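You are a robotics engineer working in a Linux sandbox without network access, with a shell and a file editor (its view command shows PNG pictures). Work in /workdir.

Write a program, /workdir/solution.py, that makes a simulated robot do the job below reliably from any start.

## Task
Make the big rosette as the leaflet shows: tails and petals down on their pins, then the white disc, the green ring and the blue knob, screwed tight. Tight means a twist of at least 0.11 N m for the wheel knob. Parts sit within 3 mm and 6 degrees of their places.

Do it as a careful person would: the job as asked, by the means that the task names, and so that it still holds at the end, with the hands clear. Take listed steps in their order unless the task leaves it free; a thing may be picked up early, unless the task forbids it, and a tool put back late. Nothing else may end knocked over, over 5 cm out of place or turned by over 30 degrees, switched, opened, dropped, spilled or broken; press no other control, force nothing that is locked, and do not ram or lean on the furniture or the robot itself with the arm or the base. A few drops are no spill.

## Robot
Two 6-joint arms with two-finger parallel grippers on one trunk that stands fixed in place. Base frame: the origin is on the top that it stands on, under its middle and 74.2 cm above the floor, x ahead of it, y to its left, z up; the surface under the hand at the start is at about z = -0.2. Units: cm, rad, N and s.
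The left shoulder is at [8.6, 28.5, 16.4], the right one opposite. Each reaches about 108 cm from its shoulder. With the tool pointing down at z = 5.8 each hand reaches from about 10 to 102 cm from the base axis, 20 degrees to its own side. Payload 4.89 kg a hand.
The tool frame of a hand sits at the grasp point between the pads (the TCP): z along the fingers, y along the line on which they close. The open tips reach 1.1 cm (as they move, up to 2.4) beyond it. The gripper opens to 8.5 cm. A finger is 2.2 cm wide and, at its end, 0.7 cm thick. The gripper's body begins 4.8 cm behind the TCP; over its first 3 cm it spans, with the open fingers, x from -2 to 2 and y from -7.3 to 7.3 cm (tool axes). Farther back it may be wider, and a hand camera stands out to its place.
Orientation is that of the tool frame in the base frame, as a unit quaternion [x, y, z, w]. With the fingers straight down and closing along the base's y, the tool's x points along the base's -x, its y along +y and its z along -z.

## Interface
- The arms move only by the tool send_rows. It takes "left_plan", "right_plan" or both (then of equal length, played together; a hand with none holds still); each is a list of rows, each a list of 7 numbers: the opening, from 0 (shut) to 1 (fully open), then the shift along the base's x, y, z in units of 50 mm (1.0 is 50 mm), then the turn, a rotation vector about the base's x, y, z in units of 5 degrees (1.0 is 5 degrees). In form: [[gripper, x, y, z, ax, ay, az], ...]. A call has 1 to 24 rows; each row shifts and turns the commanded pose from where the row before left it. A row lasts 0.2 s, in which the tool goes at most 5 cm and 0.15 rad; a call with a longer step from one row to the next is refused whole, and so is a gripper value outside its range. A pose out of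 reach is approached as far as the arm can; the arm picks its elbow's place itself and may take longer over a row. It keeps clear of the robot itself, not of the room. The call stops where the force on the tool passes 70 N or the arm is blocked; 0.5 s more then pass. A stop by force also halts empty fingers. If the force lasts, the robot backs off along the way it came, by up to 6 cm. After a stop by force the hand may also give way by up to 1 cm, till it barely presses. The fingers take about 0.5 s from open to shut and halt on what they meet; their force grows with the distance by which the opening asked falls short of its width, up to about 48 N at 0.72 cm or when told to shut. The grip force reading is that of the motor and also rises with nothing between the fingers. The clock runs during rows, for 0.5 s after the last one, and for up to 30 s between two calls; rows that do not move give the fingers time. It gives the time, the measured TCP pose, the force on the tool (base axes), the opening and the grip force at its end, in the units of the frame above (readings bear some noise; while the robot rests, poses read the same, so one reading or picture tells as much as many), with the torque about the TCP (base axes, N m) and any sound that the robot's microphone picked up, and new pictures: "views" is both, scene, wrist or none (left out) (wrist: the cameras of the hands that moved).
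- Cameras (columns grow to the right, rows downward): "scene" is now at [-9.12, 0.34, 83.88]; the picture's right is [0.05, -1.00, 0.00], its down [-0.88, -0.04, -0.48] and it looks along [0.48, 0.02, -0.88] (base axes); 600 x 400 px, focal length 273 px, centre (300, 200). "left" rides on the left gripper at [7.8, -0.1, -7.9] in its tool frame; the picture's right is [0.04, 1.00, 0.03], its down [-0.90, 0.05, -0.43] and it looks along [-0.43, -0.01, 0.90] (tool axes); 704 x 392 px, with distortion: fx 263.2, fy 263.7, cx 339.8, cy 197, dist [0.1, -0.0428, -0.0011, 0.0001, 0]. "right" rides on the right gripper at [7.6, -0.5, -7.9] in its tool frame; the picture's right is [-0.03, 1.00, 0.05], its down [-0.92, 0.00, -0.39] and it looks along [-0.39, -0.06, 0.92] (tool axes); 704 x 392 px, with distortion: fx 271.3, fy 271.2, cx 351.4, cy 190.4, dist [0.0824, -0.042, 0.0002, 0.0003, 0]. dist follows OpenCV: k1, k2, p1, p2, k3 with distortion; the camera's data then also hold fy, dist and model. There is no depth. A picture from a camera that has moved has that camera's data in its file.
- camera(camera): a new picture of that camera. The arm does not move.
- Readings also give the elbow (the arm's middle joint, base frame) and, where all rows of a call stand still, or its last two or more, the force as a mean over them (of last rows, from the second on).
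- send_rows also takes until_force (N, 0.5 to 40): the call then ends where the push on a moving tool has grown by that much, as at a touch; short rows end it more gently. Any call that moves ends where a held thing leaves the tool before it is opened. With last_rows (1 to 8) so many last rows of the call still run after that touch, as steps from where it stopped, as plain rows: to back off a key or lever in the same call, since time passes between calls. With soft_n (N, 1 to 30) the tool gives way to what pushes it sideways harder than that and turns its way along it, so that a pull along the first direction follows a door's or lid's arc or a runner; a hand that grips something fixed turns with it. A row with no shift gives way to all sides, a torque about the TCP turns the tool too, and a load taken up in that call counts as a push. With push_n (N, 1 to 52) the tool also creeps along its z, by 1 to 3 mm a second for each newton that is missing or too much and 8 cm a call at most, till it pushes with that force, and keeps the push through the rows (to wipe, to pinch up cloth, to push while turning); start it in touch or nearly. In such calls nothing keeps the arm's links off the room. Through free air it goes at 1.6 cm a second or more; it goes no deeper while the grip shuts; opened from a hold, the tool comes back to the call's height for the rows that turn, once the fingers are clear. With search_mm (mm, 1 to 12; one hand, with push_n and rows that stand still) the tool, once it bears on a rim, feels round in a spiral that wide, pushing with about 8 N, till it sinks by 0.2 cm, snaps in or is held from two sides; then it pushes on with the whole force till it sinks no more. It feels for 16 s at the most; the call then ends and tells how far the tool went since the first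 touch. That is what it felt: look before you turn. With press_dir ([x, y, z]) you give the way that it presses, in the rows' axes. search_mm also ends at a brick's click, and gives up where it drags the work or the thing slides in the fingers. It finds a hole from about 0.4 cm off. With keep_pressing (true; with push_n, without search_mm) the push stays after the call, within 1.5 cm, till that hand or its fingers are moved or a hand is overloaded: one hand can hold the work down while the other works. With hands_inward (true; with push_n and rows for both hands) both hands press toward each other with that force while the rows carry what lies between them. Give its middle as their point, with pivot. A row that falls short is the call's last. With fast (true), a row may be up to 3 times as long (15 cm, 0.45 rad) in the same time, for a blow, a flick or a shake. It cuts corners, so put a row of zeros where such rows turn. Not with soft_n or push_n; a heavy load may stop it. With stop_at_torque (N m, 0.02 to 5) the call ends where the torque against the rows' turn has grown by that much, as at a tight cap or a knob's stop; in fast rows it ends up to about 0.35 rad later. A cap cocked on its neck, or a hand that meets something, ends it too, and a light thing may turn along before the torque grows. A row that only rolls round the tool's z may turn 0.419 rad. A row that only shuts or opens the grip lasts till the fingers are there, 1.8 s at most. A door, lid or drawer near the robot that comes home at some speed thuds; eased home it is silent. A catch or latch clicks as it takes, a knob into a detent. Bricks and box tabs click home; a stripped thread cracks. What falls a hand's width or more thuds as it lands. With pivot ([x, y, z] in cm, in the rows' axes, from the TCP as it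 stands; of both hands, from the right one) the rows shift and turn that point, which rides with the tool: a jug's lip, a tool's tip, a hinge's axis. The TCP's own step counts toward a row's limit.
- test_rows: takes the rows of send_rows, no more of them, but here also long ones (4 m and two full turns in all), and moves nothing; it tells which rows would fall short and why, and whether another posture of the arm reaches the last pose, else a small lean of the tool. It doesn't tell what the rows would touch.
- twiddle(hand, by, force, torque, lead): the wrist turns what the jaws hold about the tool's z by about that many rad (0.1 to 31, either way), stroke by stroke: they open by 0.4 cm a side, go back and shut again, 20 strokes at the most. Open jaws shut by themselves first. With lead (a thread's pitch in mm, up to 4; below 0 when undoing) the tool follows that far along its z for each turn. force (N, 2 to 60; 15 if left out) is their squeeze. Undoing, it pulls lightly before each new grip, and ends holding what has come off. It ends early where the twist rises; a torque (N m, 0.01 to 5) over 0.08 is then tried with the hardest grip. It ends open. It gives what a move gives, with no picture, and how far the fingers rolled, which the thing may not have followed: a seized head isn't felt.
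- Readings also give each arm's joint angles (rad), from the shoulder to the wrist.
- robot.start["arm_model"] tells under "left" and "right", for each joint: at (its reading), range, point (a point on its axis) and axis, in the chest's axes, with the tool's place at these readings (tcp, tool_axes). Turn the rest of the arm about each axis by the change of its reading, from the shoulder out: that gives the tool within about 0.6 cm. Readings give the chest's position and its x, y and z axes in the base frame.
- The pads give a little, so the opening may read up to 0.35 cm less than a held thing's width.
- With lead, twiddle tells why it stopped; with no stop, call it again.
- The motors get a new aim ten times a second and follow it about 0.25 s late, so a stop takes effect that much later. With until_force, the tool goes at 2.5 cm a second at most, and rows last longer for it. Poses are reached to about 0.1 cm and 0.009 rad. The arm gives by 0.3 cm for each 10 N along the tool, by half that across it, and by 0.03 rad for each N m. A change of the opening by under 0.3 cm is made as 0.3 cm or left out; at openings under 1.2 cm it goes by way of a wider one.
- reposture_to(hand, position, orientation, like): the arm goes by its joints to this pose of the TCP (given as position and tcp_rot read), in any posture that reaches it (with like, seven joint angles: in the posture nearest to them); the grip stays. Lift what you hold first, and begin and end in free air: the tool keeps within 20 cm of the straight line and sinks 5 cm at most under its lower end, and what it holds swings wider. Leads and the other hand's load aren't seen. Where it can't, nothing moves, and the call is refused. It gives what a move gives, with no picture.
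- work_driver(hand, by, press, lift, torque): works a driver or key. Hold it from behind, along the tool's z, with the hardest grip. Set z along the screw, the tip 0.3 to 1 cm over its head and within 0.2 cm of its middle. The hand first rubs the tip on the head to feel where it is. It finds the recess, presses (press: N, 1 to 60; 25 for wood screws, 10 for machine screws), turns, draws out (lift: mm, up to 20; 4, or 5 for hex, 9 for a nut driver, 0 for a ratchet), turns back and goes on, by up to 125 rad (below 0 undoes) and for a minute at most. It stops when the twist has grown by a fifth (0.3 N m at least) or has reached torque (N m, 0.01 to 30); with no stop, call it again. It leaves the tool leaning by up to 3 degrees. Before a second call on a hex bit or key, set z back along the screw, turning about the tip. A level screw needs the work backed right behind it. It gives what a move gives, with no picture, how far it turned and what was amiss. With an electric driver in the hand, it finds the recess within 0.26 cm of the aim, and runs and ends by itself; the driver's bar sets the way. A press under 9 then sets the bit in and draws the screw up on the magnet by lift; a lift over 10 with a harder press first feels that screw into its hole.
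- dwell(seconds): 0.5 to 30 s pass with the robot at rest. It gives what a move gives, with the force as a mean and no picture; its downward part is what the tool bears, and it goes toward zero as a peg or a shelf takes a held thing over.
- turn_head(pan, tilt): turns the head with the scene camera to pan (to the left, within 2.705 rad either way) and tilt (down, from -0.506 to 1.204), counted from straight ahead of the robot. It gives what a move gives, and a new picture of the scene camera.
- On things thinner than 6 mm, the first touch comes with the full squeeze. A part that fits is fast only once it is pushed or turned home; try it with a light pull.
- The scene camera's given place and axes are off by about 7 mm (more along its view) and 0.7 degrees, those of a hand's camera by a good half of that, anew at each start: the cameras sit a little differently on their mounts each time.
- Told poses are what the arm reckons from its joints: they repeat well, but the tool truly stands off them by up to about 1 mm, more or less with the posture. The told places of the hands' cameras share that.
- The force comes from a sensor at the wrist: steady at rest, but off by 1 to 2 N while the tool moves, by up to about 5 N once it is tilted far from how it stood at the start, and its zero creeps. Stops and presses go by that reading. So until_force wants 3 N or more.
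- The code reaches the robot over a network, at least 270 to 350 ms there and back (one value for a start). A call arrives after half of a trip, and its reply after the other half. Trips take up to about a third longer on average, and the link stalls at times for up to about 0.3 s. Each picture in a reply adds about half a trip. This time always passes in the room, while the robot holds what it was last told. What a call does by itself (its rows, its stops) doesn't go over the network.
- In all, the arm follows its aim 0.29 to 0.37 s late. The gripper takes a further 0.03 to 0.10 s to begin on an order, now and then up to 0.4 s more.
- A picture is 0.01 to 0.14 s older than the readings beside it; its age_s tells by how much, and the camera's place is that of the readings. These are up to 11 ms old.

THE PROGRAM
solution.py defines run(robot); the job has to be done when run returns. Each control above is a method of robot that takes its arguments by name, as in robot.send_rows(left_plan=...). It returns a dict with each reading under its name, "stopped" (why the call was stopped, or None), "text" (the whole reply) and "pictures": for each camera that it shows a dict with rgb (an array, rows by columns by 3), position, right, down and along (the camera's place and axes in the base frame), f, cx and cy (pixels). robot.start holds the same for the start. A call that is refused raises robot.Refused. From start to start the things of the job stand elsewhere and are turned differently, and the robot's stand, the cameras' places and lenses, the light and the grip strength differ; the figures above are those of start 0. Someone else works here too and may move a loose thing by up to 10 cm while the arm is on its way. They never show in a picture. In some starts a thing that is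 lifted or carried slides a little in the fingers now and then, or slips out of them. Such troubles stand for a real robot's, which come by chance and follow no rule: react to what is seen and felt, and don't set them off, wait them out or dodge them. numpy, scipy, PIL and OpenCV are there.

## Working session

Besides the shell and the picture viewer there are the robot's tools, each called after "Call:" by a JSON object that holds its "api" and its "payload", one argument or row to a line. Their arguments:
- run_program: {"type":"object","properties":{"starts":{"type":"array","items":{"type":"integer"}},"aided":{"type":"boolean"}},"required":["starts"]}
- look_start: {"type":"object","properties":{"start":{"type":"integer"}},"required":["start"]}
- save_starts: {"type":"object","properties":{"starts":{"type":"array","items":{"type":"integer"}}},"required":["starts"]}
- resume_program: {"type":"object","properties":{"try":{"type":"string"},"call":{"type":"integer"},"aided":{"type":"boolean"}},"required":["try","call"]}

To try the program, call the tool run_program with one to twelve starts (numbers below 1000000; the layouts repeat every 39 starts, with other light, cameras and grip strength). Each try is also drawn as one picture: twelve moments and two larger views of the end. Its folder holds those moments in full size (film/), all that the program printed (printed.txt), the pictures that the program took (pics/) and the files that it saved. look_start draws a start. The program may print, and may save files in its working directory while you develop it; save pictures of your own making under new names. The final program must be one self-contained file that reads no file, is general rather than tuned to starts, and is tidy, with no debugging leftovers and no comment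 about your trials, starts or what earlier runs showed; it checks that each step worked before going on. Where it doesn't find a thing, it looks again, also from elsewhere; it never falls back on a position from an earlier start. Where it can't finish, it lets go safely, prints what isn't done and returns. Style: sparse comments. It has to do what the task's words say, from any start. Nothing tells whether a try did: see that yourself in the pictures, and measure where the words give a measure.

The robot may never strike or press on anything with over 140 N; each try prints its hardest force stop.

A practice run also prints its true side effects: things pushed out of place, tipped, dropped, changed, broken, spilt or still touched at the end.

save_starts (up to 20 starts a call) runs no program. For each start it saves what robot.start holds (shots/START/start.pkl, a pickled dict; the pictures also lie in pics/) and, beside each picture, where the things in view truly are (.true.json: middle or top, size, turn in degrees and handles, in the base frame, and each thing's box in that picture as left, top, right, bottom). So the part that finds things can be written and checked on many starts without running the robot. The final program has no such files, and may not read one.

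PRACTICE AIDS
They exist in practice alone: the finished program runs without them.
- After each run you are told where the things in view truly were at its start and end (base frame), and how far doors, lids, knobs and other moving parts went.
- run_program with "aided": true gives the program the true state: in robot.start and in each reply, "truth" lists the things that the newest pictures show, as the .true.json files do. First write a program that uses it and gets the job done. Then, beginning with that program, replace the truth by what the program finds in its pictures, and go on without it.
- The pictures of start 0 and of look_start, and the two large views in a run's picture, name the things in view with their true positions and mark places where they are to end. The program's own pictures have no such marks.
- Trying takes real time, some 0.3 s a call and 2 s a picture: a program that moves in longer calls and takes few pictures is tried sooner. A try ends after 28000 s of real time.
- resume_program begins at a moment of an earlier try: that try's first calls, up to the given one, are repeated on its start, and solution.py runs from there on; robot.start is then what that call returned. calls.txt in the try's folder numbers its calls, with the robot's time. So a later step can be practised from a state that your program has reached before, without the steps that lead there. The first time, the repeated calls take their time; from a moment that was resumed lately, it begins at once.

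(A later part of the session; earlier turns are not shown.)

```bash
cd /workdir && ls -la . dev runs && cat dev/p1_vision.py
```

```text
.:
total 36
drwxr-xr-x  7 agent agent 4096 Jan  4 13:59 .
drwxr-xr-x 22 root  root  4096 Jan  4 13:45 ..
drwxr-xr-x  2 agent agent 4096 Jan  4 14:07 dev
drwxr-xr-x  2 agent agent 4096 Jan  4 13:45 pics
drwxr-xr-x 11 agent agent 4096 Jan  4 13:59 runs
drwxr-xr-x 22 agent agent 4096 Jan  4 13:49 shots
-rw-r--r--  1 agent agent 4415 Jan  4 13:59 solution.py
drwxr-xr-x  3 agent agent 4096 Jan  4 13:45 start0

dev:
total 100
drwxr-xr-x 2 agent agent  4096 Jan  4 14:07 .
drwxr-xr-x 7 agent agent  4096 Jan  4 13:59 ..
-rw-r--r-- 1 agent agent  1767 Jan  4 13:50 base0.py
-rw-r--r-- 1 agent agent  2986 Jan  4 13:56 base1.py
-rw-r--r-- 1 agent agent   284 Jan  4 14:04 cal_004_start0.pkl
-rw-r--r-- 1 agent agent   284 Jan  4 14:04 cal_005_start14.pkl
-rw-r--r-- 1 agent agent   284 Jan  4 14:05 cal_005_start19.pkl
-rw-r--r-- 1 agent agent   284 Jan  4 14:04 cal_005_start3.pkl
-rw-r--r-- 1 agent agent   284 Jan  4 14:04 cal_005_start5.pkl
-rw-r--r-- 1 agent agent   284 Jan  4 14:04 cal_005_start8.pkl
-rw-r--r-- 1 agent agent   284 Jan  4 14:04 cal_005_start9.pkl
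-rw-r--r-- 1 agent agent  1724 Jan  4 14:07 dv.py
-rw-r--r-- 1 agent agent  3739 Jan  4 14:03 geo.py
-rw-r--r-- 1 agent agent   948 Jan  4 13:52 mont.py
-rw-r--r-- 1 agent agent 19573 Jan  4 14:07 p1_vision.py
-rw-r--r-- 1 agent agent   364 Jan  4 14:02 t1.py
-rw-r--r-- 1 agent agent  1128 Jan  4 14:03 t2.py
-rw-r--r-- 1 agent agent  2846 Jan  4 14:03 t3.py
-rw-r--r-- 1 agent agent  2622 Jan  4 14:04 t4.py
-rw-r--r-- 1 agent agent  1640 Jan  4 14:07 t5.py

runs:
total 44
drwxr-xr-x 11 agent agent 4096 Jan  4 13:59 .
drwxr-xr-x  7 agent agent 4096 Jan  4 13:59 ..
drwxr-xr-x  4 agent agent 4096 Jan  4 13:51 002_start0
drwxr-xr-x  4 agent agent 4096 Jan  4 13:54 003_start0
drwxr-xr-x  4 agent agent 4096 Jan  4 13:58 004_start0
drwxr-xr-x  4 agent agent 4096 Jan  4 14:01 005_start14
drwxr-xr-x  4 agent agent 4096 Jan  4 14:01 005_start19
drwxr-xr-x  4 agent agent 4096 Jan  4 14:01 005_start3
drwxr-xr-x  4 agent agent 4096 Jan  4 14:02 005_start5
drwxr-xr-x  4 agent agent 4096 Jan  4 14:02 005_start8
drwxr-xr-x  4 agent agent 4096 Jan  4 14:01 005_start9
"""Makes the big rosette. Parts are found, gripped and seated by fitting their outlines to hand camera pictures."""
import itertools
from collections import namedtuple

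import cv2
import numpy as np
from numpy.linalg import inv, norm
from scipy.ndimage import gaussian_filter1d
from scipy.spatial.transform import Rotation

DEG = np.pi / 180


# Poses are 4x4 matrices, lengths are in cm.

def pose_of(position, axes):
    pose = np.eye(4)
    pose[:3, :3], pose[:3, 3] = axes, position
    return pose


def shift(x=0.0, y=0.0, z=0.0):
    return pose_of([x, y, z], np.eye(3))


def turn(x=0.0, y=0.0, z=0.0):
    return pose_of(0, Rotation.from_rotvec([x, y, z]).as_matrix())


def nudge(step):
    return pose_of(step[:3], Rotation.from_rotvec(step[3:6]).as_matrix())


def step_between(a, b):
    """Shift and rotation vector, in the outer axes, that lead from pose a to pose b."""
    return np.r_[b[:3, 3] - a[:3, 3], Rotation.from_matrix(b[:3, :3] @ a[:3, :3].T).as_rotvec()]


def stepped(pose, step):
    return pose_of(pose[:3, 3] + step[:3], nudge(step)[:3, :3] @ pose[:3, :3])


def carry(pose, points):
    return np.asarray(points) @ pose[:3, :3].T + pose[:3, 3]


def heading(pose):
    return np.arctan2(pose[1, 0], pose[0, 0])


def tilt(pose):
    return np.arccos(np.clip(abs(pose[2, 2]), 0, 1))


def level(pose):
    return shift(*pose[:3, 3]) @ turn(z=heading(pose))


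def apart(a, b):
    return norm(a[:2, 3] - b[:2, 3])


def lifted(points, z):
    return np.c_[points, np.broadcast_to(z, len(points))]


# A shape is a list of upright prisms, each with samples of its outline. Those with corners are solid.

Prism = namedtuple("Prism", "points normals low high weight corners")
BEVEL = 0.06


def disk(radius, low, high, count, at=(0, 0), weight=1.0):
    angles = (np.arange(count) + 0.5) * 2 * np.pi / count
    normals = np.c_[np.cos(angles), np.sin(angles)]
    points = radius * normals + at
    return Prism(points, normals, low, high, weight, points if high > low else None)


def slab(corners, counts, low, high):
    corners = np.array(corners, float)
    points, normals = [], []
    for a, b, count in zip(corners, np.roll(corners, -1, 0), counts):
        points += [a + (b - a) * (i + 1) / (count + 1) for i in range(count)]
        normals += [(b - a)[::-1] * [1, -1] / norm(b - a)] * count
    return Prism(np.array(points), np.array(normals), low, high, 1.0, corners)


def brass_tips(points, height):
    return Prism(np.array(points), np.zeros((len(points), 2)), height, height, 1.3, None)


def moved(shape, pose, scale=1.0, weight=1.0):
    axes, at, z = pose[:2, :2].T, pose[:2, 3], pose[2, 3]
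    return [Prism(scale * p.points @ axes + at, p.normals @ axes, scale * p.low + z, scale * p.high + z,
                  p.weight * weight, None if p.corners is None else scale * p.corners @ axes + at) for p in shape]


# The kit's proportions; its size is measured at each start. Tails and petals point along their x, holes behind.
HOLES = {"tail": [(-4.5, 0), (-1.5, 0)], "petal": [(-2.4, 0), (-0.8, 0)],
         "disc": [(0, 0)], "ring": [(0, 0)], "knob": [(0, 0)]}
SEATS = {"tail": [shift(7.7 - 0.4 * abs(k), 2.9 * k, 0.8) @ turn(z=14 * DEG * k) @ shift(4.5) for k in (-1, 0, 1)],
         "petal": [turn(z=60 * DEG * k) @ shift(5.3, 0, 1.6) for k in range(6)],
         "disc": [shift(z=2.4)], "ring": [shift(z=3.0)], "knob": [shift(z=4.0)]}
PINS = {kind: np.vstack([carry(seat, lifted(HOLES[kind], 0))[:, :2] for seat in SEATS[kind]])
        for kind in ("tail", "petal")}
PETAL_SIDE = [(-3.5, 0.59), (-1.3, 1.89), (0.3, 2.34), (1.5, 2.24), (2.5, 1.68), (3.2, 0.9)]
SHAPES = {
    "backing": [disk(6.2, 0, 1.6, 90),
                slab([(5.5, -3.82), (12.6, -4.86), (13.5, -4), (13.5, 4), (12.6, 4.86), (5.5, 3.82)],
                     [14, 0, 16, 0, 14, 0], 0, 0.8),
                disk(0.355, 1.6, 4.93, 16), brass_tips(PINS["petal"], 2.36)]
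               + [disk(0.235, 0.8, 1.45, 8, pin) for pin in PINS["tail"]],
    "tail": [slab([(-5.5, -1.19), (5.5, -1.19), (4.1, 0), (5.5, 1.19), (-5.5, 1.19)], [16, 4, 4, 16, 6], 0, 0.8)]
            + [disk(0.272, 0.8, 0.8, 10, hole) for hole in HOLES["tail"]],
    "petal": [slab([(x, -y) for x, y in PETAL_SIDE] + [(3.53, 0)] + PETAL_SIDE[::-1],
                   [6, 4, 3, 3, 2, 2, 2, 2, 3, 3, 4, 6, 3], 0, 0.8)]
             + [disk(0.272, 0.8, 0.8, 10, hole) for hole in HOLES["petal"]],
    "disc": [disk(4.99, 0, 0.6, 64), disk(1.49, 0.6, 1.6, 24), disk(0.42, 1.6, 1.6, 14)],
    "ring": [disk(2.895, 0, 0.95, 48), disk(1.548, 0.95, 0.95, 30)],
    "knob": [disk(1.895, 0, 1.4, 36), disk(1.515, 1.4, 1.4, 30)],
}
ROUND = ("disc", "ring", "knob")


def tip_reach(width):
    """How far the finger tips stand beyond the TCP at this opening."""
    return np.sqrt(5.715 ** 2 - (width / 2 - 0.53) ** 2) - 3.29


def finger_solids(tool, width):
    tip, half = tip_reach(width), width / 2
    blocks = [[(1.1, half, half + 0.8, tip), (1.1, half, half + 1.6, tip - 3.8)],
              [(1.4, half, half + 2.2, tip - 3.6), (2.0, min(half, 1.0), half + 3.6, -4.8)]]
    return [carry(tool, [(sx * x, side * y, z) for x, y0, y1, z in block for sx in (-1, 1) for y in (y0, y1)])
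            for block in blocks for side in (-1, 1)]


def solid(prism, pose):
    return carry(pose, np.r_[lifted(prism.corners, prism.low), lifted(prism.corners, prism.high)])


def contrast(slope, colour, brightness):
    """Edge strength that counts a change of hue in full and a mere shadow little."""
    hue = (np.cross(slope, colour) ** 2).sum(-1) / brightness ** 2
    return np.sqrt(hue + 0.04 * (slope ** 2).sum(-1)) / brightness


def told_pose(picture):
    axes = np.c_[picture["right"], picture["down"], picture["along"]]
    return pose_of(picture["position"], Rotation.from_matrix(axes).as_matrix())


class View:
    """A hand camera's picture. The mount's error is an array shared by all views of that camera."""

    def __init__(self, picture, mount, mount_error, width):
        self.rgb = np.asarray(picture["rgb"], np.float32)
        self.focal = np.array([picture["f"], picture.get("fy", picture["f"])])
        self.centre = np.array([picture["cx"], picture["cy"]]) - 0.5
        self.dist = picture.get("dist", np.zeros(5))
        self.told, self.mount_error = told_pose(picture), mount_error
        self.tool = self.told @ inv(mount)
        self.screens = finger_solids(self.tool, width)
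        rows, columns = self.rgb.shape[:2]
        spots = np.mgrid[60:columns - 60:30, 20:rows * 2 // 3:20].reshape(2, -1).T
        self.grain = np.median(self.profiles(spots, np.tile([0.6, 0.8], (len(spots), 1)), 4)[1])

    @property
    def pose(self):
        return self.told @ nudge(self.mount_error)

    def project(self, points, camera=None):
        local = carry(inv(self.pose if camera is None else camera), points)
        depth = np.maximum(local[..., 2], 0.5)
        x, y = local[..., 0] / depth, local[..., 1] / depth
        r2 = np.minimum(x * x + y * y, 2.5)
        k1, k2, p1, p2, k3 = self.dist
        gain = 1 + r2 * (k1 + r2 * (k2 + r2 * k3))
        bent = [x * gain + 2 * p1 * x * y + p2 * (r2 + 2 * x * x), y * gain + p1 * (r2 + 2 * y * y) + 2 * p2 * x * y]
        return np.stack(bent, -1) * self.focal + self.centre

    def colours(self, pixels, image=None):
        pixels = pixels.astype(np.float32)
        return cv2.remap(self.rgb if image is None else image, pixels[..., 0], pixels[..., 1], cv2.INTER_CUBIC,
                         borderMode=cv2.BORDER_REPLICATE)

    def covers(self, body, pixels, margin):
        hull = cv2.convexHull(self.project(body).astype(np.float32))[:, 0]
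        outward = (np.roll(hull, -1, 0) - hull)[:, ::-1] * [1, -1]
        outward /= norm(outward, axis=1, keepdims=True) + 1e-9
        return (pixels @ outward.T - (hull * outward).sum(1)).max(-1) < margin

    def shows(self, pixels, screens=()):
        seen = ((pixels > 4) & (pixels < np.array(self.rgb.shape[1::-1]) - 5)).all(-1)
        seen &= norm((pixels - self.centre) / self.focal, axis=-1) < 1.4
        for body in [*self.screens, *screens]:
            seen &= ~self.covers(body, pixels, 4)
        return seen

    def profiles(self, pixels, normals, reach):
        offsets = np.arange(-reach - 2, reach + 2.1, 0.5)
        line = pixels[:, None] + offsets[:, None] * normals[:, None]
        along = (normals[:, ::-1] * [1, -1])[:, None]
        raw = sum(self.colours(line + k * along) for k in (-1, 0, 1)) / 3
        colour = gaussian_filter1d(raw, 1.6, axis=1, mode="nearest")
        slope = 2 * gaussian_filter1d(raw, 1.6, axis=1, order=1, mode="nearest")
        return offsets, contrast(slope, colour, norm(colour, axis=2).mean(1, keepdims=True) + 30)

    def edges(self, pixels, normals, reach):
        """How far along each normal the likeliest edge lies; nan where there is none."""
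        offsets, strength = self.profiles(pixels, normals, reach + 1)
        before, here, after = strength[:, 3:-5], strength[:, 4:-4], strength[:, 5:-3]
        peaks = np.where((here > before) & (here >= after) & (here > max(2.6 * self.grain, 0.004)), here, 0)
        best = np.arange(len(pixels)), (peaks * np.exp(-0.5 * (offsets[4:-4] / reach) ** 2)).argmax(1)
        fine = 0.25 * (before - after)[best] / np.minimum((before - 2 * here + after)[best], -1e-9)
        return np.where(peaks[best] > 0, offsets[4:-4][best[1]] + fine, np.nan)

    def brass(self, pixels, reach):
        """Offsets to the spots that are yellower than the orange around them; nan where there is none."""
        grid = np.mgrid[-10:10.1:0.5, -10:10.1:0.5].T
        radius = norm(grid, axis=-1)
        offsets = np.full(pixels.shape, np.nan)
        for i, pixel in enumerate(pixels):
            patch = self.colours(pixel + grid)
            red, green, _ = np.median(patch[radius > 8], 0) + 1
            yellow = cv2.GaussianBlur(patch[..., 1] - patch[..., 0] * green / red, (0, 0), 1.5)
            noise = np.median(abs(yellow[radius > 8]))
            yellow *= radius < reach + 4
            if yellow.max() > max(5, 6 * noise) and red > 1.25 * green:
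                mass = np.clip(yellow / yellow.max(), 0.35, 0.75) - 0.35
                offsets[i] = np.tensordot(mass, grid, 2) / mass.sum()
        return offsets

    def from_above(self, corner, cells, cell, z, screens=()):
        """The picture redrawn on a grid (x by y) at height z, and which cells are in sight."""
        grid = np.indices(cells).transpose(1, 2, 0) * cell + corner
        pixels = self.project(np.dstack([grid, np.full(cells, z)]))
        blur = max(0.5, 0.4 * cell * self.focal[0] / (self.pose[2, 3] - z))
        return self.colours(pixels, cv2.GaussianBlur(self.rgb, (0, 0), blur)), self.shows(pixels, screens)

    def edge_map(self, corner, cells, cell, z, screens=()):
        """Strength and direction of the edges on such a grid."""
        colour, seen = self.from_above(corner, cells, cell, z, screens)
        dx, dy = cv2.Sobel(colour, -1, 0, 1) / 8, cv2.Sobel(colour, -1, 1, 0) / 8
        brightness = cv2.blur(norm(colour, axis=2), (5, 5)) + 30
        xx, yy, rising, falling = (contrast(d, colour, brightness) ** 2 for d in (dx, dy, dx + dy, dx - dy))
        return np.sqrt(xx + yy), np.arctan2((rising - falling) / 2, xx - yy) / 2, seen


def outline(view, shape, pose, screens=()):
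    """Points, normals and weights of the outline that the view should show, in the shape's own frame."""
    eye = carry(inv(pose), view.pose[:3, 3])
    owner = np.concatenate([[i] * len(p.points) for i, p in enumerate(shape)])
    flat, normals = np.vstack([p.points for p in shape]), np.vstack([p.normals for p in shape])
    low, high, weights = np.array([(p.low, p.high, p.weight) for p in shape])[owner].T
    facing = ((eye[:2] - flat) * normals).sum(1)
    z = np.where(facing > 0, low, high)
    slant = np.arctan2(facing, eye[2] - z)
    bevel = np.c_[normals * (np.cos(slant) - 1)[:, None], np.sign(slant) - np.sin(slant)]
    points = lifted(flat, z) + BEVEL * (high > low)[:, None] * bevel
    # A wall's foot is easily confused with its upper edge.
    weights = weights * np.where((high - low) * slant > 0.05, 0.4, 1)
    pixels = view.project(carry(pose, points))
    seen = view.shows(pixels, screens) & (weights > 0)
    for i, prism in enumerate(shape):
        if prism.corners is not None:
            seen &= ~(view.covers(solid(prism, pose), pixels, 3) & (z < prism.high - 0.01) & (owner != i))
    return points[seen], normals[seen], weights[seen]


Matches = namedtuple("Matches", "points normals targets weights share")


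def match(view, shape, pose, reach, screens=()):
    """Pairs the outline with the picture's edges; share tells how much of it lies right on one."""
    points, normals, weights = outline(view, shape, pose, screens)
    if len(points) < 12:
        return Matches(np.zeros((0, 3)), np.zeros((0, 2)), np.zeros(0), np.zeros(0), 0.0)
    pixels = view.project(carry(pose, points))
    along = view.project(carry(pose, points + 0.01 * lifted(normals[:, ::-1] * [-1, 1], 0))) - pixels
    across = along[:, ::-1] * [-1, 1] / (norm(along, axis=1, keepdims=True) + 1e-12)
    offsets = view.edges(pixels, across, reach)
    lines, tips = np.flatnonzero(normals.any(1)), np.flatnonzero(~normals.any(1))
    order = np.r_[lines, np.repeat(tips, 2)]
    offsets = np.r_[offsets[lines], view.brass(pixels[tips], min(reach, 4)).ravel()]
    across = np.r_[across[lines], np.tile(np.eye(2), (len(tips), 1))]
    found = np.isfinite(offsets)
    share = np.average(abs(offsets) < 1.2, weights=weights[order])
    targets = (pixels[order] * across).sum(1) + offsets
    return Matches(points[order][found], across[found], targets[found], weights[order][found], share)


def misfit(view, matches, pose, camera=None, scale=1.0):
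    return (view.project(carry(pose, scale * matches.points), camera) * matches.normals).sum(1) - matches.targets


def refine(errors, weights, values, spread, tolerance):
    """Robust least squares; spread is how far each value is expected to be from zero."""
    spread = np.maximum(spread, 1e-6)
    start = errors(values)
    slopes = np.stack([errors(values + 1e-5 * unit) - start for unit in np.eye(len(values))], 1) / 1e-5
    change = np.zeros(len(values))
    for k in (3, 2, 1.5, 1, 1, 1):
        trust = weights ** 2 / (1 + ((start + slopes @ change) / (k * tolerance)) ** 2) ** 2
        change = np.linalg.solve(slopes.T * trust @ slopes + np.diag(spread ** -2.0),
                                 -slopes.T * trust @ start - values / spread ** 2)
    return values + change


Fit = namedtuple("Fit", "pose share")
LYING = (2, 2, 0.5, 0.003, 0.003, 0.3)
ON_TABLE = (2, 2, 0.01, 0, 0, 0.3)


def fit(views, shape, guess, spread, reaches=(7, 4, 2, 2), held=None):
    """Draws the guessed pose onto the edges of all views. held are a gripped part's corners in the tool frame."""
    def match_all(reach):
        return [match(v, shape, guess @ nudge(values), reach, [] if held is None else [carry(v.tool, held)])
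                for v in views]

    values = np.zeros(6)
    for reach in reaches:
        found = match_all(reach)
        values = refine(lambda x: np.concatenate([misfit(v, m, guess @ nudge(x)) for v, m in zip(views, found)]),
                        np.concatenate([m.weights for m in found]), values, spread, reach / 2)
    return Fit(guess @ nudge(values), min(m.share for m in match_all(2)))


def calibrate(views, shape, guess, size_spread):
    """Finds the error of the camera's mount from views all round a known shape, and that shape's pose and size."""
    count = len(views)
    spread = np.r_[2, 2, 1, 0, 0, 0.3, size_spread, [0.4] * 3, [0.005] * 3, [0.012] * 3 * count]
    values = np.zeros(len(spread))
    values[7:13] = views[0].mount_error

    def poses(x):
        return [shift(*slack) @ guess @ nudge(x) for slack in x[13:].reshape(count, 3)]

    def errors(x):
        return np.concatenate([misfit(v, m, pose, v.told @ nudge(x[7:13]), (1 + x[6]) / size)
                               for v, m, pose in zip(views, found, poses(x))])

    for reach in (16, 12, 8, 4, 2, 2, 2):
        size = 1 + values[6]
        sized = moved(shape[:2] if reach > 4 else shape, np.eye(4), size)
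        found = [match(v, sized, pose, reach) for v, pose in zip(views, poses(values))]
        values = refine(errors, np.concatenate([m.weights for m in found]), values, spread, reach / 2)
        views[0].mount_error[:] = values[7:13]
    return Fit(guess @ nudge(values), min(m.share for m in found)), 1 + values[6]


def scan(view, shape, z, area, is_round, count, cell=0.15, screens=()):
    """The poses at height z in the area (two corners) where the shape's outline meets most edges."""
    bins = 12
    samples = []
    for prism in shape:
        if prism.normals.any() and np.ptp(prism.points) and np.ptp(prism.points, axis=0).max() > 2:
            above = [p.corners.astype(np.float32) for p in shape if p.corners is not None and p.high > prism.high]
            samples += [(*point, np.arctan2(normal[1], normal[0]), round(prism.high, 1))
                        for point, normal in zip(prism.points, prism.normals)
                        if all(cv2.pointPolygonTest(c, tuple(point), False) < 0 for c in above)]
    samples = np.array(samples[::1 + len(samples) // 120])
    extent = norm(samples[:, :2], axis=1).max()
    pad = int(extent / cell) + 2
    corner = np.array(area[0], float)
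    nx, ny = ((area[1] - corner) / cell).astype(int) + 1
    responses = {}
    for height in set(samples[:, 3]):
        strength, direction, seen = view.edge_map(corner - pad * cell, (nx + 2 * pad, ny + 2 * pad), cell,
                                                  z + height, screens)
        sure = strength ** 2 / (strength ** 2 + 0.015 ** 2)
        maps = [np.where(seen, sure * np.cos(direction - k * np.pi / bins) ** 8, 0.2) for k in range(bins)]
        responses[height] = [cv2.blur(cv2.dilate(m.astype(np.float32), np.ones((3, 3))), (2, 2)) for m in maps]
    best, best_angle = np.zeros((nx, ny), np.float32), np.zeros((nx, ny))
    for angle in np.linspace(0, 2 * np.pi, 1 if is_round else int(2.4 * extent / cell), endpoint=False):
        cells = np.rint(samples[:, :2] @ turn(z=angle)[:2, :2].T / cell).astype(int) + pad
        kinds = np.rint((samples[:, 2] + angle) * bins / np.pi).astype(int) % bins
        score = np.zeros((nx, ny), np.float32)
        for (i, j), k, height in zip(cells, kinds, samples[:, 3]):
            score += responses[height][k][i:i + nx, j:j + ny]
        best_angle[score > best] = angle
        best = np.maximum(best, score)
    window = np.ones((2 * int(1.2 / cell) + 1,) * 2)
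    peaks = np.argwhere((best == cv2.dilate(best, window)) & (best > 0.3 * len(samples)))
    peaks = sorted(map(tuple, peaks), key=lambda peak: -best[peak])[:count]
    return [shift(*(corner + cell * np.array(peak)), z) @ turn(z=best_angle[peak]) for peak in peaks]


def paint(views, shape, pose):
    """The mean colour of a part's top face."""
    body = shape[0]
    points = carry(pose, lifted(body.points - 0.25 * body.normals, body.high))
    found = [view.colours(view.project(points)[None])[0][view.shows(view.project(points))] for view in views]
    return np.median(np.maximum(np.vstack(found), 0), 0) + 8


def colour_name(rgb):
    red, green, blue = np.log(rgb)
    if blue - max(red, green) > 0.08:
        return "blue"
    if green - red > 0.25:
        return "green"
    if red - green > 0.2 and red - blue > 0.55:
        return "orange"
    return "white" if red - blue < 0.45 else "wood"
```

```bash
cd /workdir && cat dev/base1.py && cat dev/t5.py && cat dev/dv.py && cat dev/mont.py
```

```text
import numpy as np, pickle, cv2
from scipy.spatial.transform import Rotation as Rot
DOWN=np.diag([-1.,1,-1])
def rot(v): return Rot.from_rotvec(v).as_matrix()
def Rz(a): return rot([0,0,a])
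def Ry(a): return rot([0,a,0])
def Rx(a): return rot([a,0,0])
def tool(yaw,pitch=0,roll=0): return Rz(np.radians(yaw))@Ry(np.radians(pitch))@Rx(np.radians(roll))@DOWN
def wrap(a): return (a+np.pi)%(2*np.pi)-np.pi
BASE={'left':np.array([6,42,16.4]),'right':np.array([6,-42,16.4])}
LAT={'left':-13.4,'right':13.4}
def posture(h,p,R):
    w=np.array(p)-24.2*R[:,2]-BASE[h]
    th=np.arctan2(w[1],w[0])-np.arcsin(np.clip(LAT[h]/np.hypot(*w[:2]),-1,1))
    n=np.array([-np.sin(th),np.cos(th),0]); a=np.cross(R[:,2],n); a/=np.linalg.norm(a)
    d=np.linalg.norm(w-10*a-LAT[h]*n)
    return d,np.arctan2(-a@R[:,1],-a@R[:,0])
class Bot:
    def __init__(s,robot):
        s.r=robot; s.last=robot.start; s.log=[]
        s.g={h:1 for h in ('left','right')}
    def pose(s,h): return np.array(s.last[h+'_position'],float),Rot.from_quat(s.last[h+'_tcp_rot']).as_matrix()
    def ok(s,h,p,R):
        d,j=posture(h,p,R); return 16<d<80 and abs(j)<2.98 and np.hypot(*(np.array(p)-BASE[h])[:2])>22
    def move(s,h,p,R=None,g=None,tag=None,hold=1,**kw):
        p0,R0=s.pose(h); p=np.array(p,float)
        if R is None: R=R0
        if g is not None: s.g[h]=g
        j0=posture(h,p0,R0)[1]; j1=posture(h,p,R)[1]
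        rmin=min(26,np.hypot(*(p0-BASE[h])[:2]),np.hypot(*(p-BASE[h])[:2]))
        n=1
        while 1:
            P=[(p0,R0)]
            for t in np.arange(1,n+1)/n:
                q=p0+(p-p0)*t; v=(q-BASE[h])[:2]; q[:2]=BASE[h][:2]+v*max(1,rmin/np.hypot(*v))
                z=R0[:,2]*(1-t)+R[:,2]*t; z/=np.linalg.norm(z)
                y=np.cross(z,[-1,0,0]); y/=np.linalg.norm(y); Q=np.c_[np.cross(y,z),y,z]
                Q=Q@Rz(posture(h,q,Q)[1]-(j0+(j1-j0)*t)); P.append((q,Q))
            st=np.array([np.r_[b[0]-a[0],Rot.from_matrix(b[1]@a[1].T).as_rotvec()] for a,b in zip(P,P[1:])])
            k=max(np.linalg.norm(st[:,:3],axis=1).max()/4,np.linalg.norm(st[:,3:],axis=1).max()/.145)
            if k<=1: break
            n=max(n+1,int(n*k))
        rows=[[float(x) for x in (s.g[h],*(d[:3]/5),*(np.degrees(d[3:])/5))] for d in st]+[[s.g[h],0,0,0,0,0,0]]*hold
        while rows:
            c,rows=rows[:24],rows[24:]
            s.last=s.r.send_rows(**{h+'_plan':c},views='none',**kw)
            for k,v in s.last.items():
                if 'reach' in k: print('REACH',k,v)
            if s.last['stopped']: print('STOP',s.last['stopped']); break
        p1,R1=s.pose(h)
        print(tag,h,'t',s.last['time'],'err',np.round(p1-p,3),np.round(Rot.from_matrix(R1@R.T).as_rotvec(),4),np.round(posture(h,p1,R1),3),s.last[h+'_joint angles'][6],s.last[h+'_grip_width'])
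        if tag: s.snap(h,tag)
    def snap(s,h,tag):
        r=s.r.camera(camera=h)
        s.log.append((tag,h,dict(s.last),dict(r)))
        return r
    def save(s): pickle.dump(s.log,open('log.pkl','wb'))
from dv import *
for r in RUNS:
    L=load(r); S=[v for v in L if v.tag=='survey']
    B=[t for v in L for t in v.truth if t['name']=='rosette backing'][0]; T=shift(*B['centre'][:2],B['foot_top_z'][0])@turn(z=(B['yaw']-90)*DEG)@shift(-3.65*B['size'][1]/19.7)
    sh=moved(SHAPES['backing'],np.eye(4),.96); t0=time.time(); print('=====',r)
    best=None
    for v in S:
        F=[fit([v],sh,g,LYING) for g in scan(v,sh,-.5,((12,-20),(58,35)),False,3,.3)]
        print(' back',[(round(f.share,2),round(apart(f.pose,T),2)) for f in F])
        best=max(F+([best] if best else []),key=lambda f:f.share)
    for h in('left','right'):
        vs=[v for v in L if v.tag=='back' and v.h==h]; f,s=calibrate(vs,sh,best.pose,.03)
        print(' cal',step_between(T,f.pose)[[0,1,2,5]],round(s*.96,4),round(f.share,2),vs[0].mount_error,round(vs[0].grain,4))
    for v in S:
        for k in (('tail','disc','ring','knob') if v.h=='left' else ('petal',)):
            sh=moved(SHAPES[k],np.eye(4),s*.96); o=[];bad=[]
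            for g in scan(v,sh,T[2,3]+.8,((10,0),(60,62)) if v.h=='left' else ((10,-55),(60,10)),k in ROUND,12):
                f=fit([v],sh,g,LYING,(3,2,2))
                if f.share==0: continue
                d=min([apart(f.pose,shift(*t['centre'])) for t in v.truth if t['name'].endswith(k)]+[99]); c=paint([v],sh,f.pose)
                if d<1.5: o.append(f'{f.share:.2f} {d:.1f} {colour_name(c)} {np.log(c[0]/c[1]):.2f} {np.log(c[0]/c[2]):.2f}')
                else: bad.append((round(float(f.share),2),colour_name(c)))
            print('  ',k,len(o),o[:3],'| false',sorted(bad)[::-1][:2])
    print(round(time.time()-t0))
import sys,pickle,time; sys.path.insert(0,'/workdir/dev')
from p1_vision import *
from mont import mont
np.set_printoptions(precision=3,suppress=True,linewidth=170)
RUNS=['004_start0']+[f'005_start{s}' for s in(3,5,8,9,14,19)]
def load(run):
    out=[]; err={'left':np.zeros(6),'right':np.zeros(6)}
    st=pickle.load(open('/workdir/shots/%s/start.pkl'%run.split('start')[1],'rb'))
    for l in pickle.load(open(f'/workdir/runs/{run}/log.pkl','rb')):
        h=l[1]
        if h=='scene': continue
        m=inv(pose_of(st[h+'_position'],Rotation.from_quat(st[h+'_tcp_rot']).as_matrix()))@told_pose(st['pictures'][h])
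        v=View(l[3]['pictures'][h],m,err[h],8.53); v.tag,v.h,v.truth=l[0],h,l[3]['truth']; out.append(v)
    return out
def draw(v,items,k=2,crop=None,screens=()):
    im=cv2.resize(np.clip(v.rgb*min(2,110/v.rgb.mean()),0,255).astype(np.uint8),None,fx=k,fy=k,interpolation=cv2.INTER_CUBIC); allp=[]
    for b in [*v.screens,*screens]: cv2.polylines(im,[cv2.convexHull(((v.project(b)+.5)*k).astype(np.int32))],True,(0,0,255))
    for sh,pose in items:
        p,n,w=outline(v,sh,pose,screens)
        if not len(p): continue
        px=(v.project(carry(pose,p))+.5)*k; allp.append(px)
        for u in px: cv2.circle(im,tuple(u.astype(int)),1,(255,0,255),-1)
        m=match(v,sh,pose,2,screens)
        if len(m.points):
          for u,e in zip((v.project(carry(pose,m.points))+.5)*k,misfit(v,m,pose)):
            if abs(e)<1.2: cv2.circle(im,tuple(u.astype(int)),1,(0,255,255),-1)
    if crop and allp:
        a=np.vstack(allp); c=((a.min(0)+a.max(0))/2).astype(int); x=np.clip(c[0]-crop//2,0,im.shape[1]-crop); y=np.clip(c[1]-crop//2,0,max(0,im.shape[0]-crop)); im=im[y:y+crop,x:x+crop]
    return im
import sys,pickle,numpy as np,cv2
from PIL import Image
def mont(ims,cols=2,out='/tmp/m.png',tags=None,scale=1):
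    ims=[cv2.resize(np.ascontiguousarray(i),None,fx=scale,fy=scale,interpolation=cv2.INTER_CUBIC if scale>1 else cv2.INTER_AREA) for i in ims]
    h=max(i.shape[0] for i in ims); w=max(i.shape[1] for i in ims)
    rows=-(-len(ims)//cols)
    W=np.zeros((rows*h,cols*w,3),np.uint8)
    for k,i in enumerate(ims):
        if i.ndim==2: i=np.dstack([i]*3)
        i=i.copy()
        if tags: cv2.putText(i,str(tags[k]),(3,14),0,.5,(255,255,0),1)
        W[k//cols*h:k//cols*h+i.shape[0],k%cols*w:k%cols*w+i.shape[1]]=i
    Image.fromarray(W).save(out)
if __name__=='__main__':
    L=pickle.load(open(sys.argv[1]+'/log.pkl','rb'))
    sel=[l for l in L if l[0] in sys.argv[4:]]
    mont([l[3]['pictures'][l[1]]['rgb'] for l in sel],tags=[l[0] for l in sel],out=sys.argv[2],scale=float(sys.argv[3]),cols=2 if float(sys.argv[3])<1.5 else 1)
```

View /workdir/start0/pics/000_scene.png

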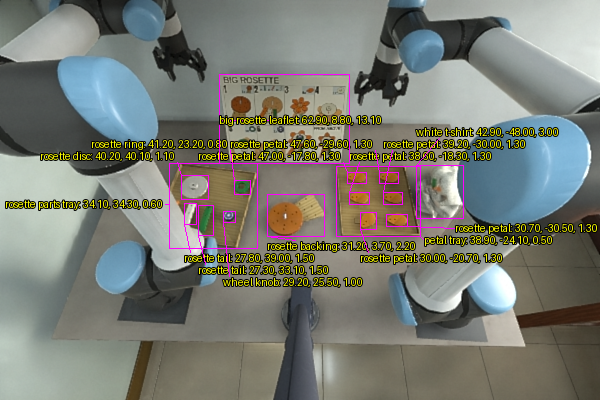

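```bash
cd /workdir && sed -n 52,200p solution.py; ls runs/002_start0 runs/002_start0/pics | head -50; cat shots/0/pics/*scene.true.json | head -120
```

```text
        if tag: s.snap(h,tag)
    def snap(s,h,tag):
        r=s.r.camera(camera=h)
        s.log.append((tag,h,dict(s.last),dict(r)))
        return r
    def save(s): pickle.dump(s.log,open('log.pkl','wb'))
def run(robot):
    b=Bot(robot)
    for h,y in (('left',36),('right',-30)):
        p,R=b.pose(h); b.move(h,[p[0]-3,p[1],max(p[2]+2,32)])
        b.move(h,[33,y,32],tool(0,5),tag='survey')
    robot.turn_head(pan=0.15,tilt=1.1)
    T=b.snap('scene','scene')['truth']
    T=T+[t for l in b.log[:2] for t in l[3]['truth'] if not any(u['centre']==t['centre'] for u in T)]
    get=lambda n:[t for t in T if t['name']==n]
    B=get('rosette backing')[0]; yaw=B['yaw']
    c=np.array(B['centre'])+Rz(np.radians(yaw))@[0,3.45,0]; c[2]=B['foot_top_z'][0]
    def look(h,c,j6,off,tag,pitch=0):
        y=np.degrees(np.radians(j6)-posture(h,c+[0,0,8],tool(0))[1])
        p=c+Rz(np.radians(y))@off; R=tool(y,pitch)
        if b.ok(h,p,R): b.move(h,p,R,tag=tag)
        else: print('skip',tag)
    for h,y in (('left',36),('right',-30)):
        for j6,off,pitch in ((-135,[4,0,9],0),(-45,[4,0,9],0),(0,[0,0,9],-20),(0,[6,0,9],25),(45,[4,0,9],0),(135,[4,0,9],0)):
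            look(h,c,j6,off,'back',pitch)
        pl=c+Rz(np.radians(yaw))@[0,-8,0]
        if h=='right':
            for j6 in (120,0,-120): look(h,pl,j6,[3,0,8],'plate')
        for n in (['rosette disc','rosette ring'] if h=='left' else ['wheel knob','rosette tail','rosette ring','rosette petal']):
            L=get(n)
            if not L: continue
            t=min(L,key=lambda t:abs(t['centre'][1])); q=np.array(t['centre'])
            for j6,off in ((-90,[0,0,7]),(-90,[6,0,7]),(30,[2,0,6]),(120,[2,0,6])): look(h,q,j6,off,n.split()[1])
        p,R=b.pose(h); b.move(h,p+[0,0,6])
        b.move(h,[30,np.sign(y)*60,36],tool(0,0))
    b.save()
runs/002_start0:
calls.txt
film
film.png
log.pkl
pics
printed.txt
solution.py

runs/002_start0/pics:
000_left.json
000_left.png
000_right.json
000_right.png
000_scene.json
000_scene.png
003_right.json
003_right.png
006_right.json
006_right.png
008_right.json
008_right.png
010_right.json
010_right.png
016_left.json
016_left.png
018_left.json
018_left.png
020_left.json
020_left.png
023_left.json
023_left.png
025_left.json
025_left.png
027_left.json
027_left.png
029_left.json
029_left.png
032_left.json
032_left.png
036_left.json
036_left.png
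039_left.json
039_left.png
041_left.json
041_left.png
044_left.json
044_left.png
046_left.json
046_left.png
{"time_s": 0.0, "things": [{"name": "rosette backing", "centre": [31.2, 3.7, 2.2], "size": [11.8, 18.7, 4.7], "yaw": 30.0, "tilt": 0, "foot_top_z": [-0.2, 4.5], "box": [267, 194, 324, 236]}, {"name": "rosette petal", "centre": [30.0, -20.7, 1.3], "size": [6.7, 4.5, 0.8], "yaw": -38.0, "tilt": 0, "foot_top_z": [1.0, 1.7], "box": [360, 212, 376, 229]}, {"name": "rosette petal", "centre": [30.7, -30.5, 1.3], "size": [6.7, 4.5, 0.8], "yaw": -87.0, "tilt": 0, "foot_top_z": [1.0, 1.7], "box": [386, 214, 407, 226]}, {"name": "rosette petal", "centre": [38.6, -18.3, 1.3], "size": [6.7, 4.5, 0.8], "yaw": -87.0, "tilt": 0, "foot_top_z": [1.0, 1.7], "box": [349, 192, 369, 204]}, {"name": "rosette petal", "centre": [39.2, -30.0, 1.3], "size": [6.7, 4.5, 0.8], "yaw": -87.0, "tilt": 0, "foot_top_z": [1.0, 1.7], "box": [383, 192, 402, 204]}, {"name": "rosette petal", "centre": [47.0, -17.8, 1.3], "size": [6.7, 4.5, 0.8], "yaw": -87.0, "tilt": 0, "foot_top_z": [1.0, 1.7], "box": [347, 172, 366, 183]}, {"name": "rosette petal", "centre": [47.6, -29.6, 1.3], "size": [6.7, 4.5, 0.8], "yaw": -87.0, "tilt": 0, "foot_top_z": [1.0, 1.7], "box": [379, 172, 398, 183]}, {"name": "rosette tail", "centre": [27.8, 39.0, 1.5], "size": [10.5, 2.3, 0.8], "yaw": 175.0, "tilt": 0, "foot_top_z": [1.1, 1.8], "box": [184, 203, 196, 224]}, {"name": "rosette tail", "centre": [27.3, 33.1, 1.5], "size": [10.5, 2.3, 0.8], "yaw": 175.0, "tilt": 0, "foot_top_z": [1.1, 1.8], "box": [198, 205, 213, 235]}, {"name": "rosette disc", "centre": [40.2, 40.1, 1.1], "size": [9.5, 9.5, 1.5], "yaw": 58.0, "tilt": 0, "foot_top_z": [0.3, 1.9], "box": [181, 175, 208, 199]}, {"name": "rosette ring", "centre": [41.2, 23.2, 0.8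], "size": [5.5, 5.5, 0.9], "yaw": 14.0, "tilt": 0, "foot_top_z": [0.3, 1.2], "box": [234, 180, 250, 194]}, {"name": "wheel knob", "centre": [29.2, 25.5, 1.0], "size": [3.6, 3.6, 1.3], "yaw": -148.0, "tilt": 0, "foot_top_z": [0.3, 1.7], "box": [223, 211, 235, 222]}, {"name": "petal tray", "centre": [38.9, -24.1, 0.5], "size": [25.7, 27.5, 1.5], "yaw": -87.0, "tilt": 0, "foot_top_z": [-0.2, 1.3], "box": [336, 166, 420, 236]}, {"name": "big rosette leaflet", "centre": [62.9, 8.8, 13.1], "size": [42.0, 19.3, 26.5], "yaw": -88.0, "tilt": 0, "foot_top_z": [-0.2, 26.3], "box": [219, 74, 349, 163]}, {"name": "white t-shirt", "centre": [42.9, -48.0, 3.0], "corners": [[48.0, -59.6, 0.6], [52.9, -51.1, 0.0], [35.4, -38.4, 0.1], [32.6, -43.3, 0.2]], "top_z": 10.9, "own_corners": [[35.0, -48.8, -0.1], [42.1, -47.7, -0.1], [48.1, -57.7, -0.1], [37.1, -40.6, -0.1]], "lies_open": 0.2, "neck": [51.3, -50.0, 0.3], "box": [416, 165, 463, 218]}, {"name": "rosette parts tray", "centre": [34.1, 34.3, 0.6], "size": [28.9, 28.9, 1.6], "yaw": -95.0, "tilt": 0, "foot_top_z": [-0.2, 1.4], "box": [169, 163, 257, 248]}]}
```

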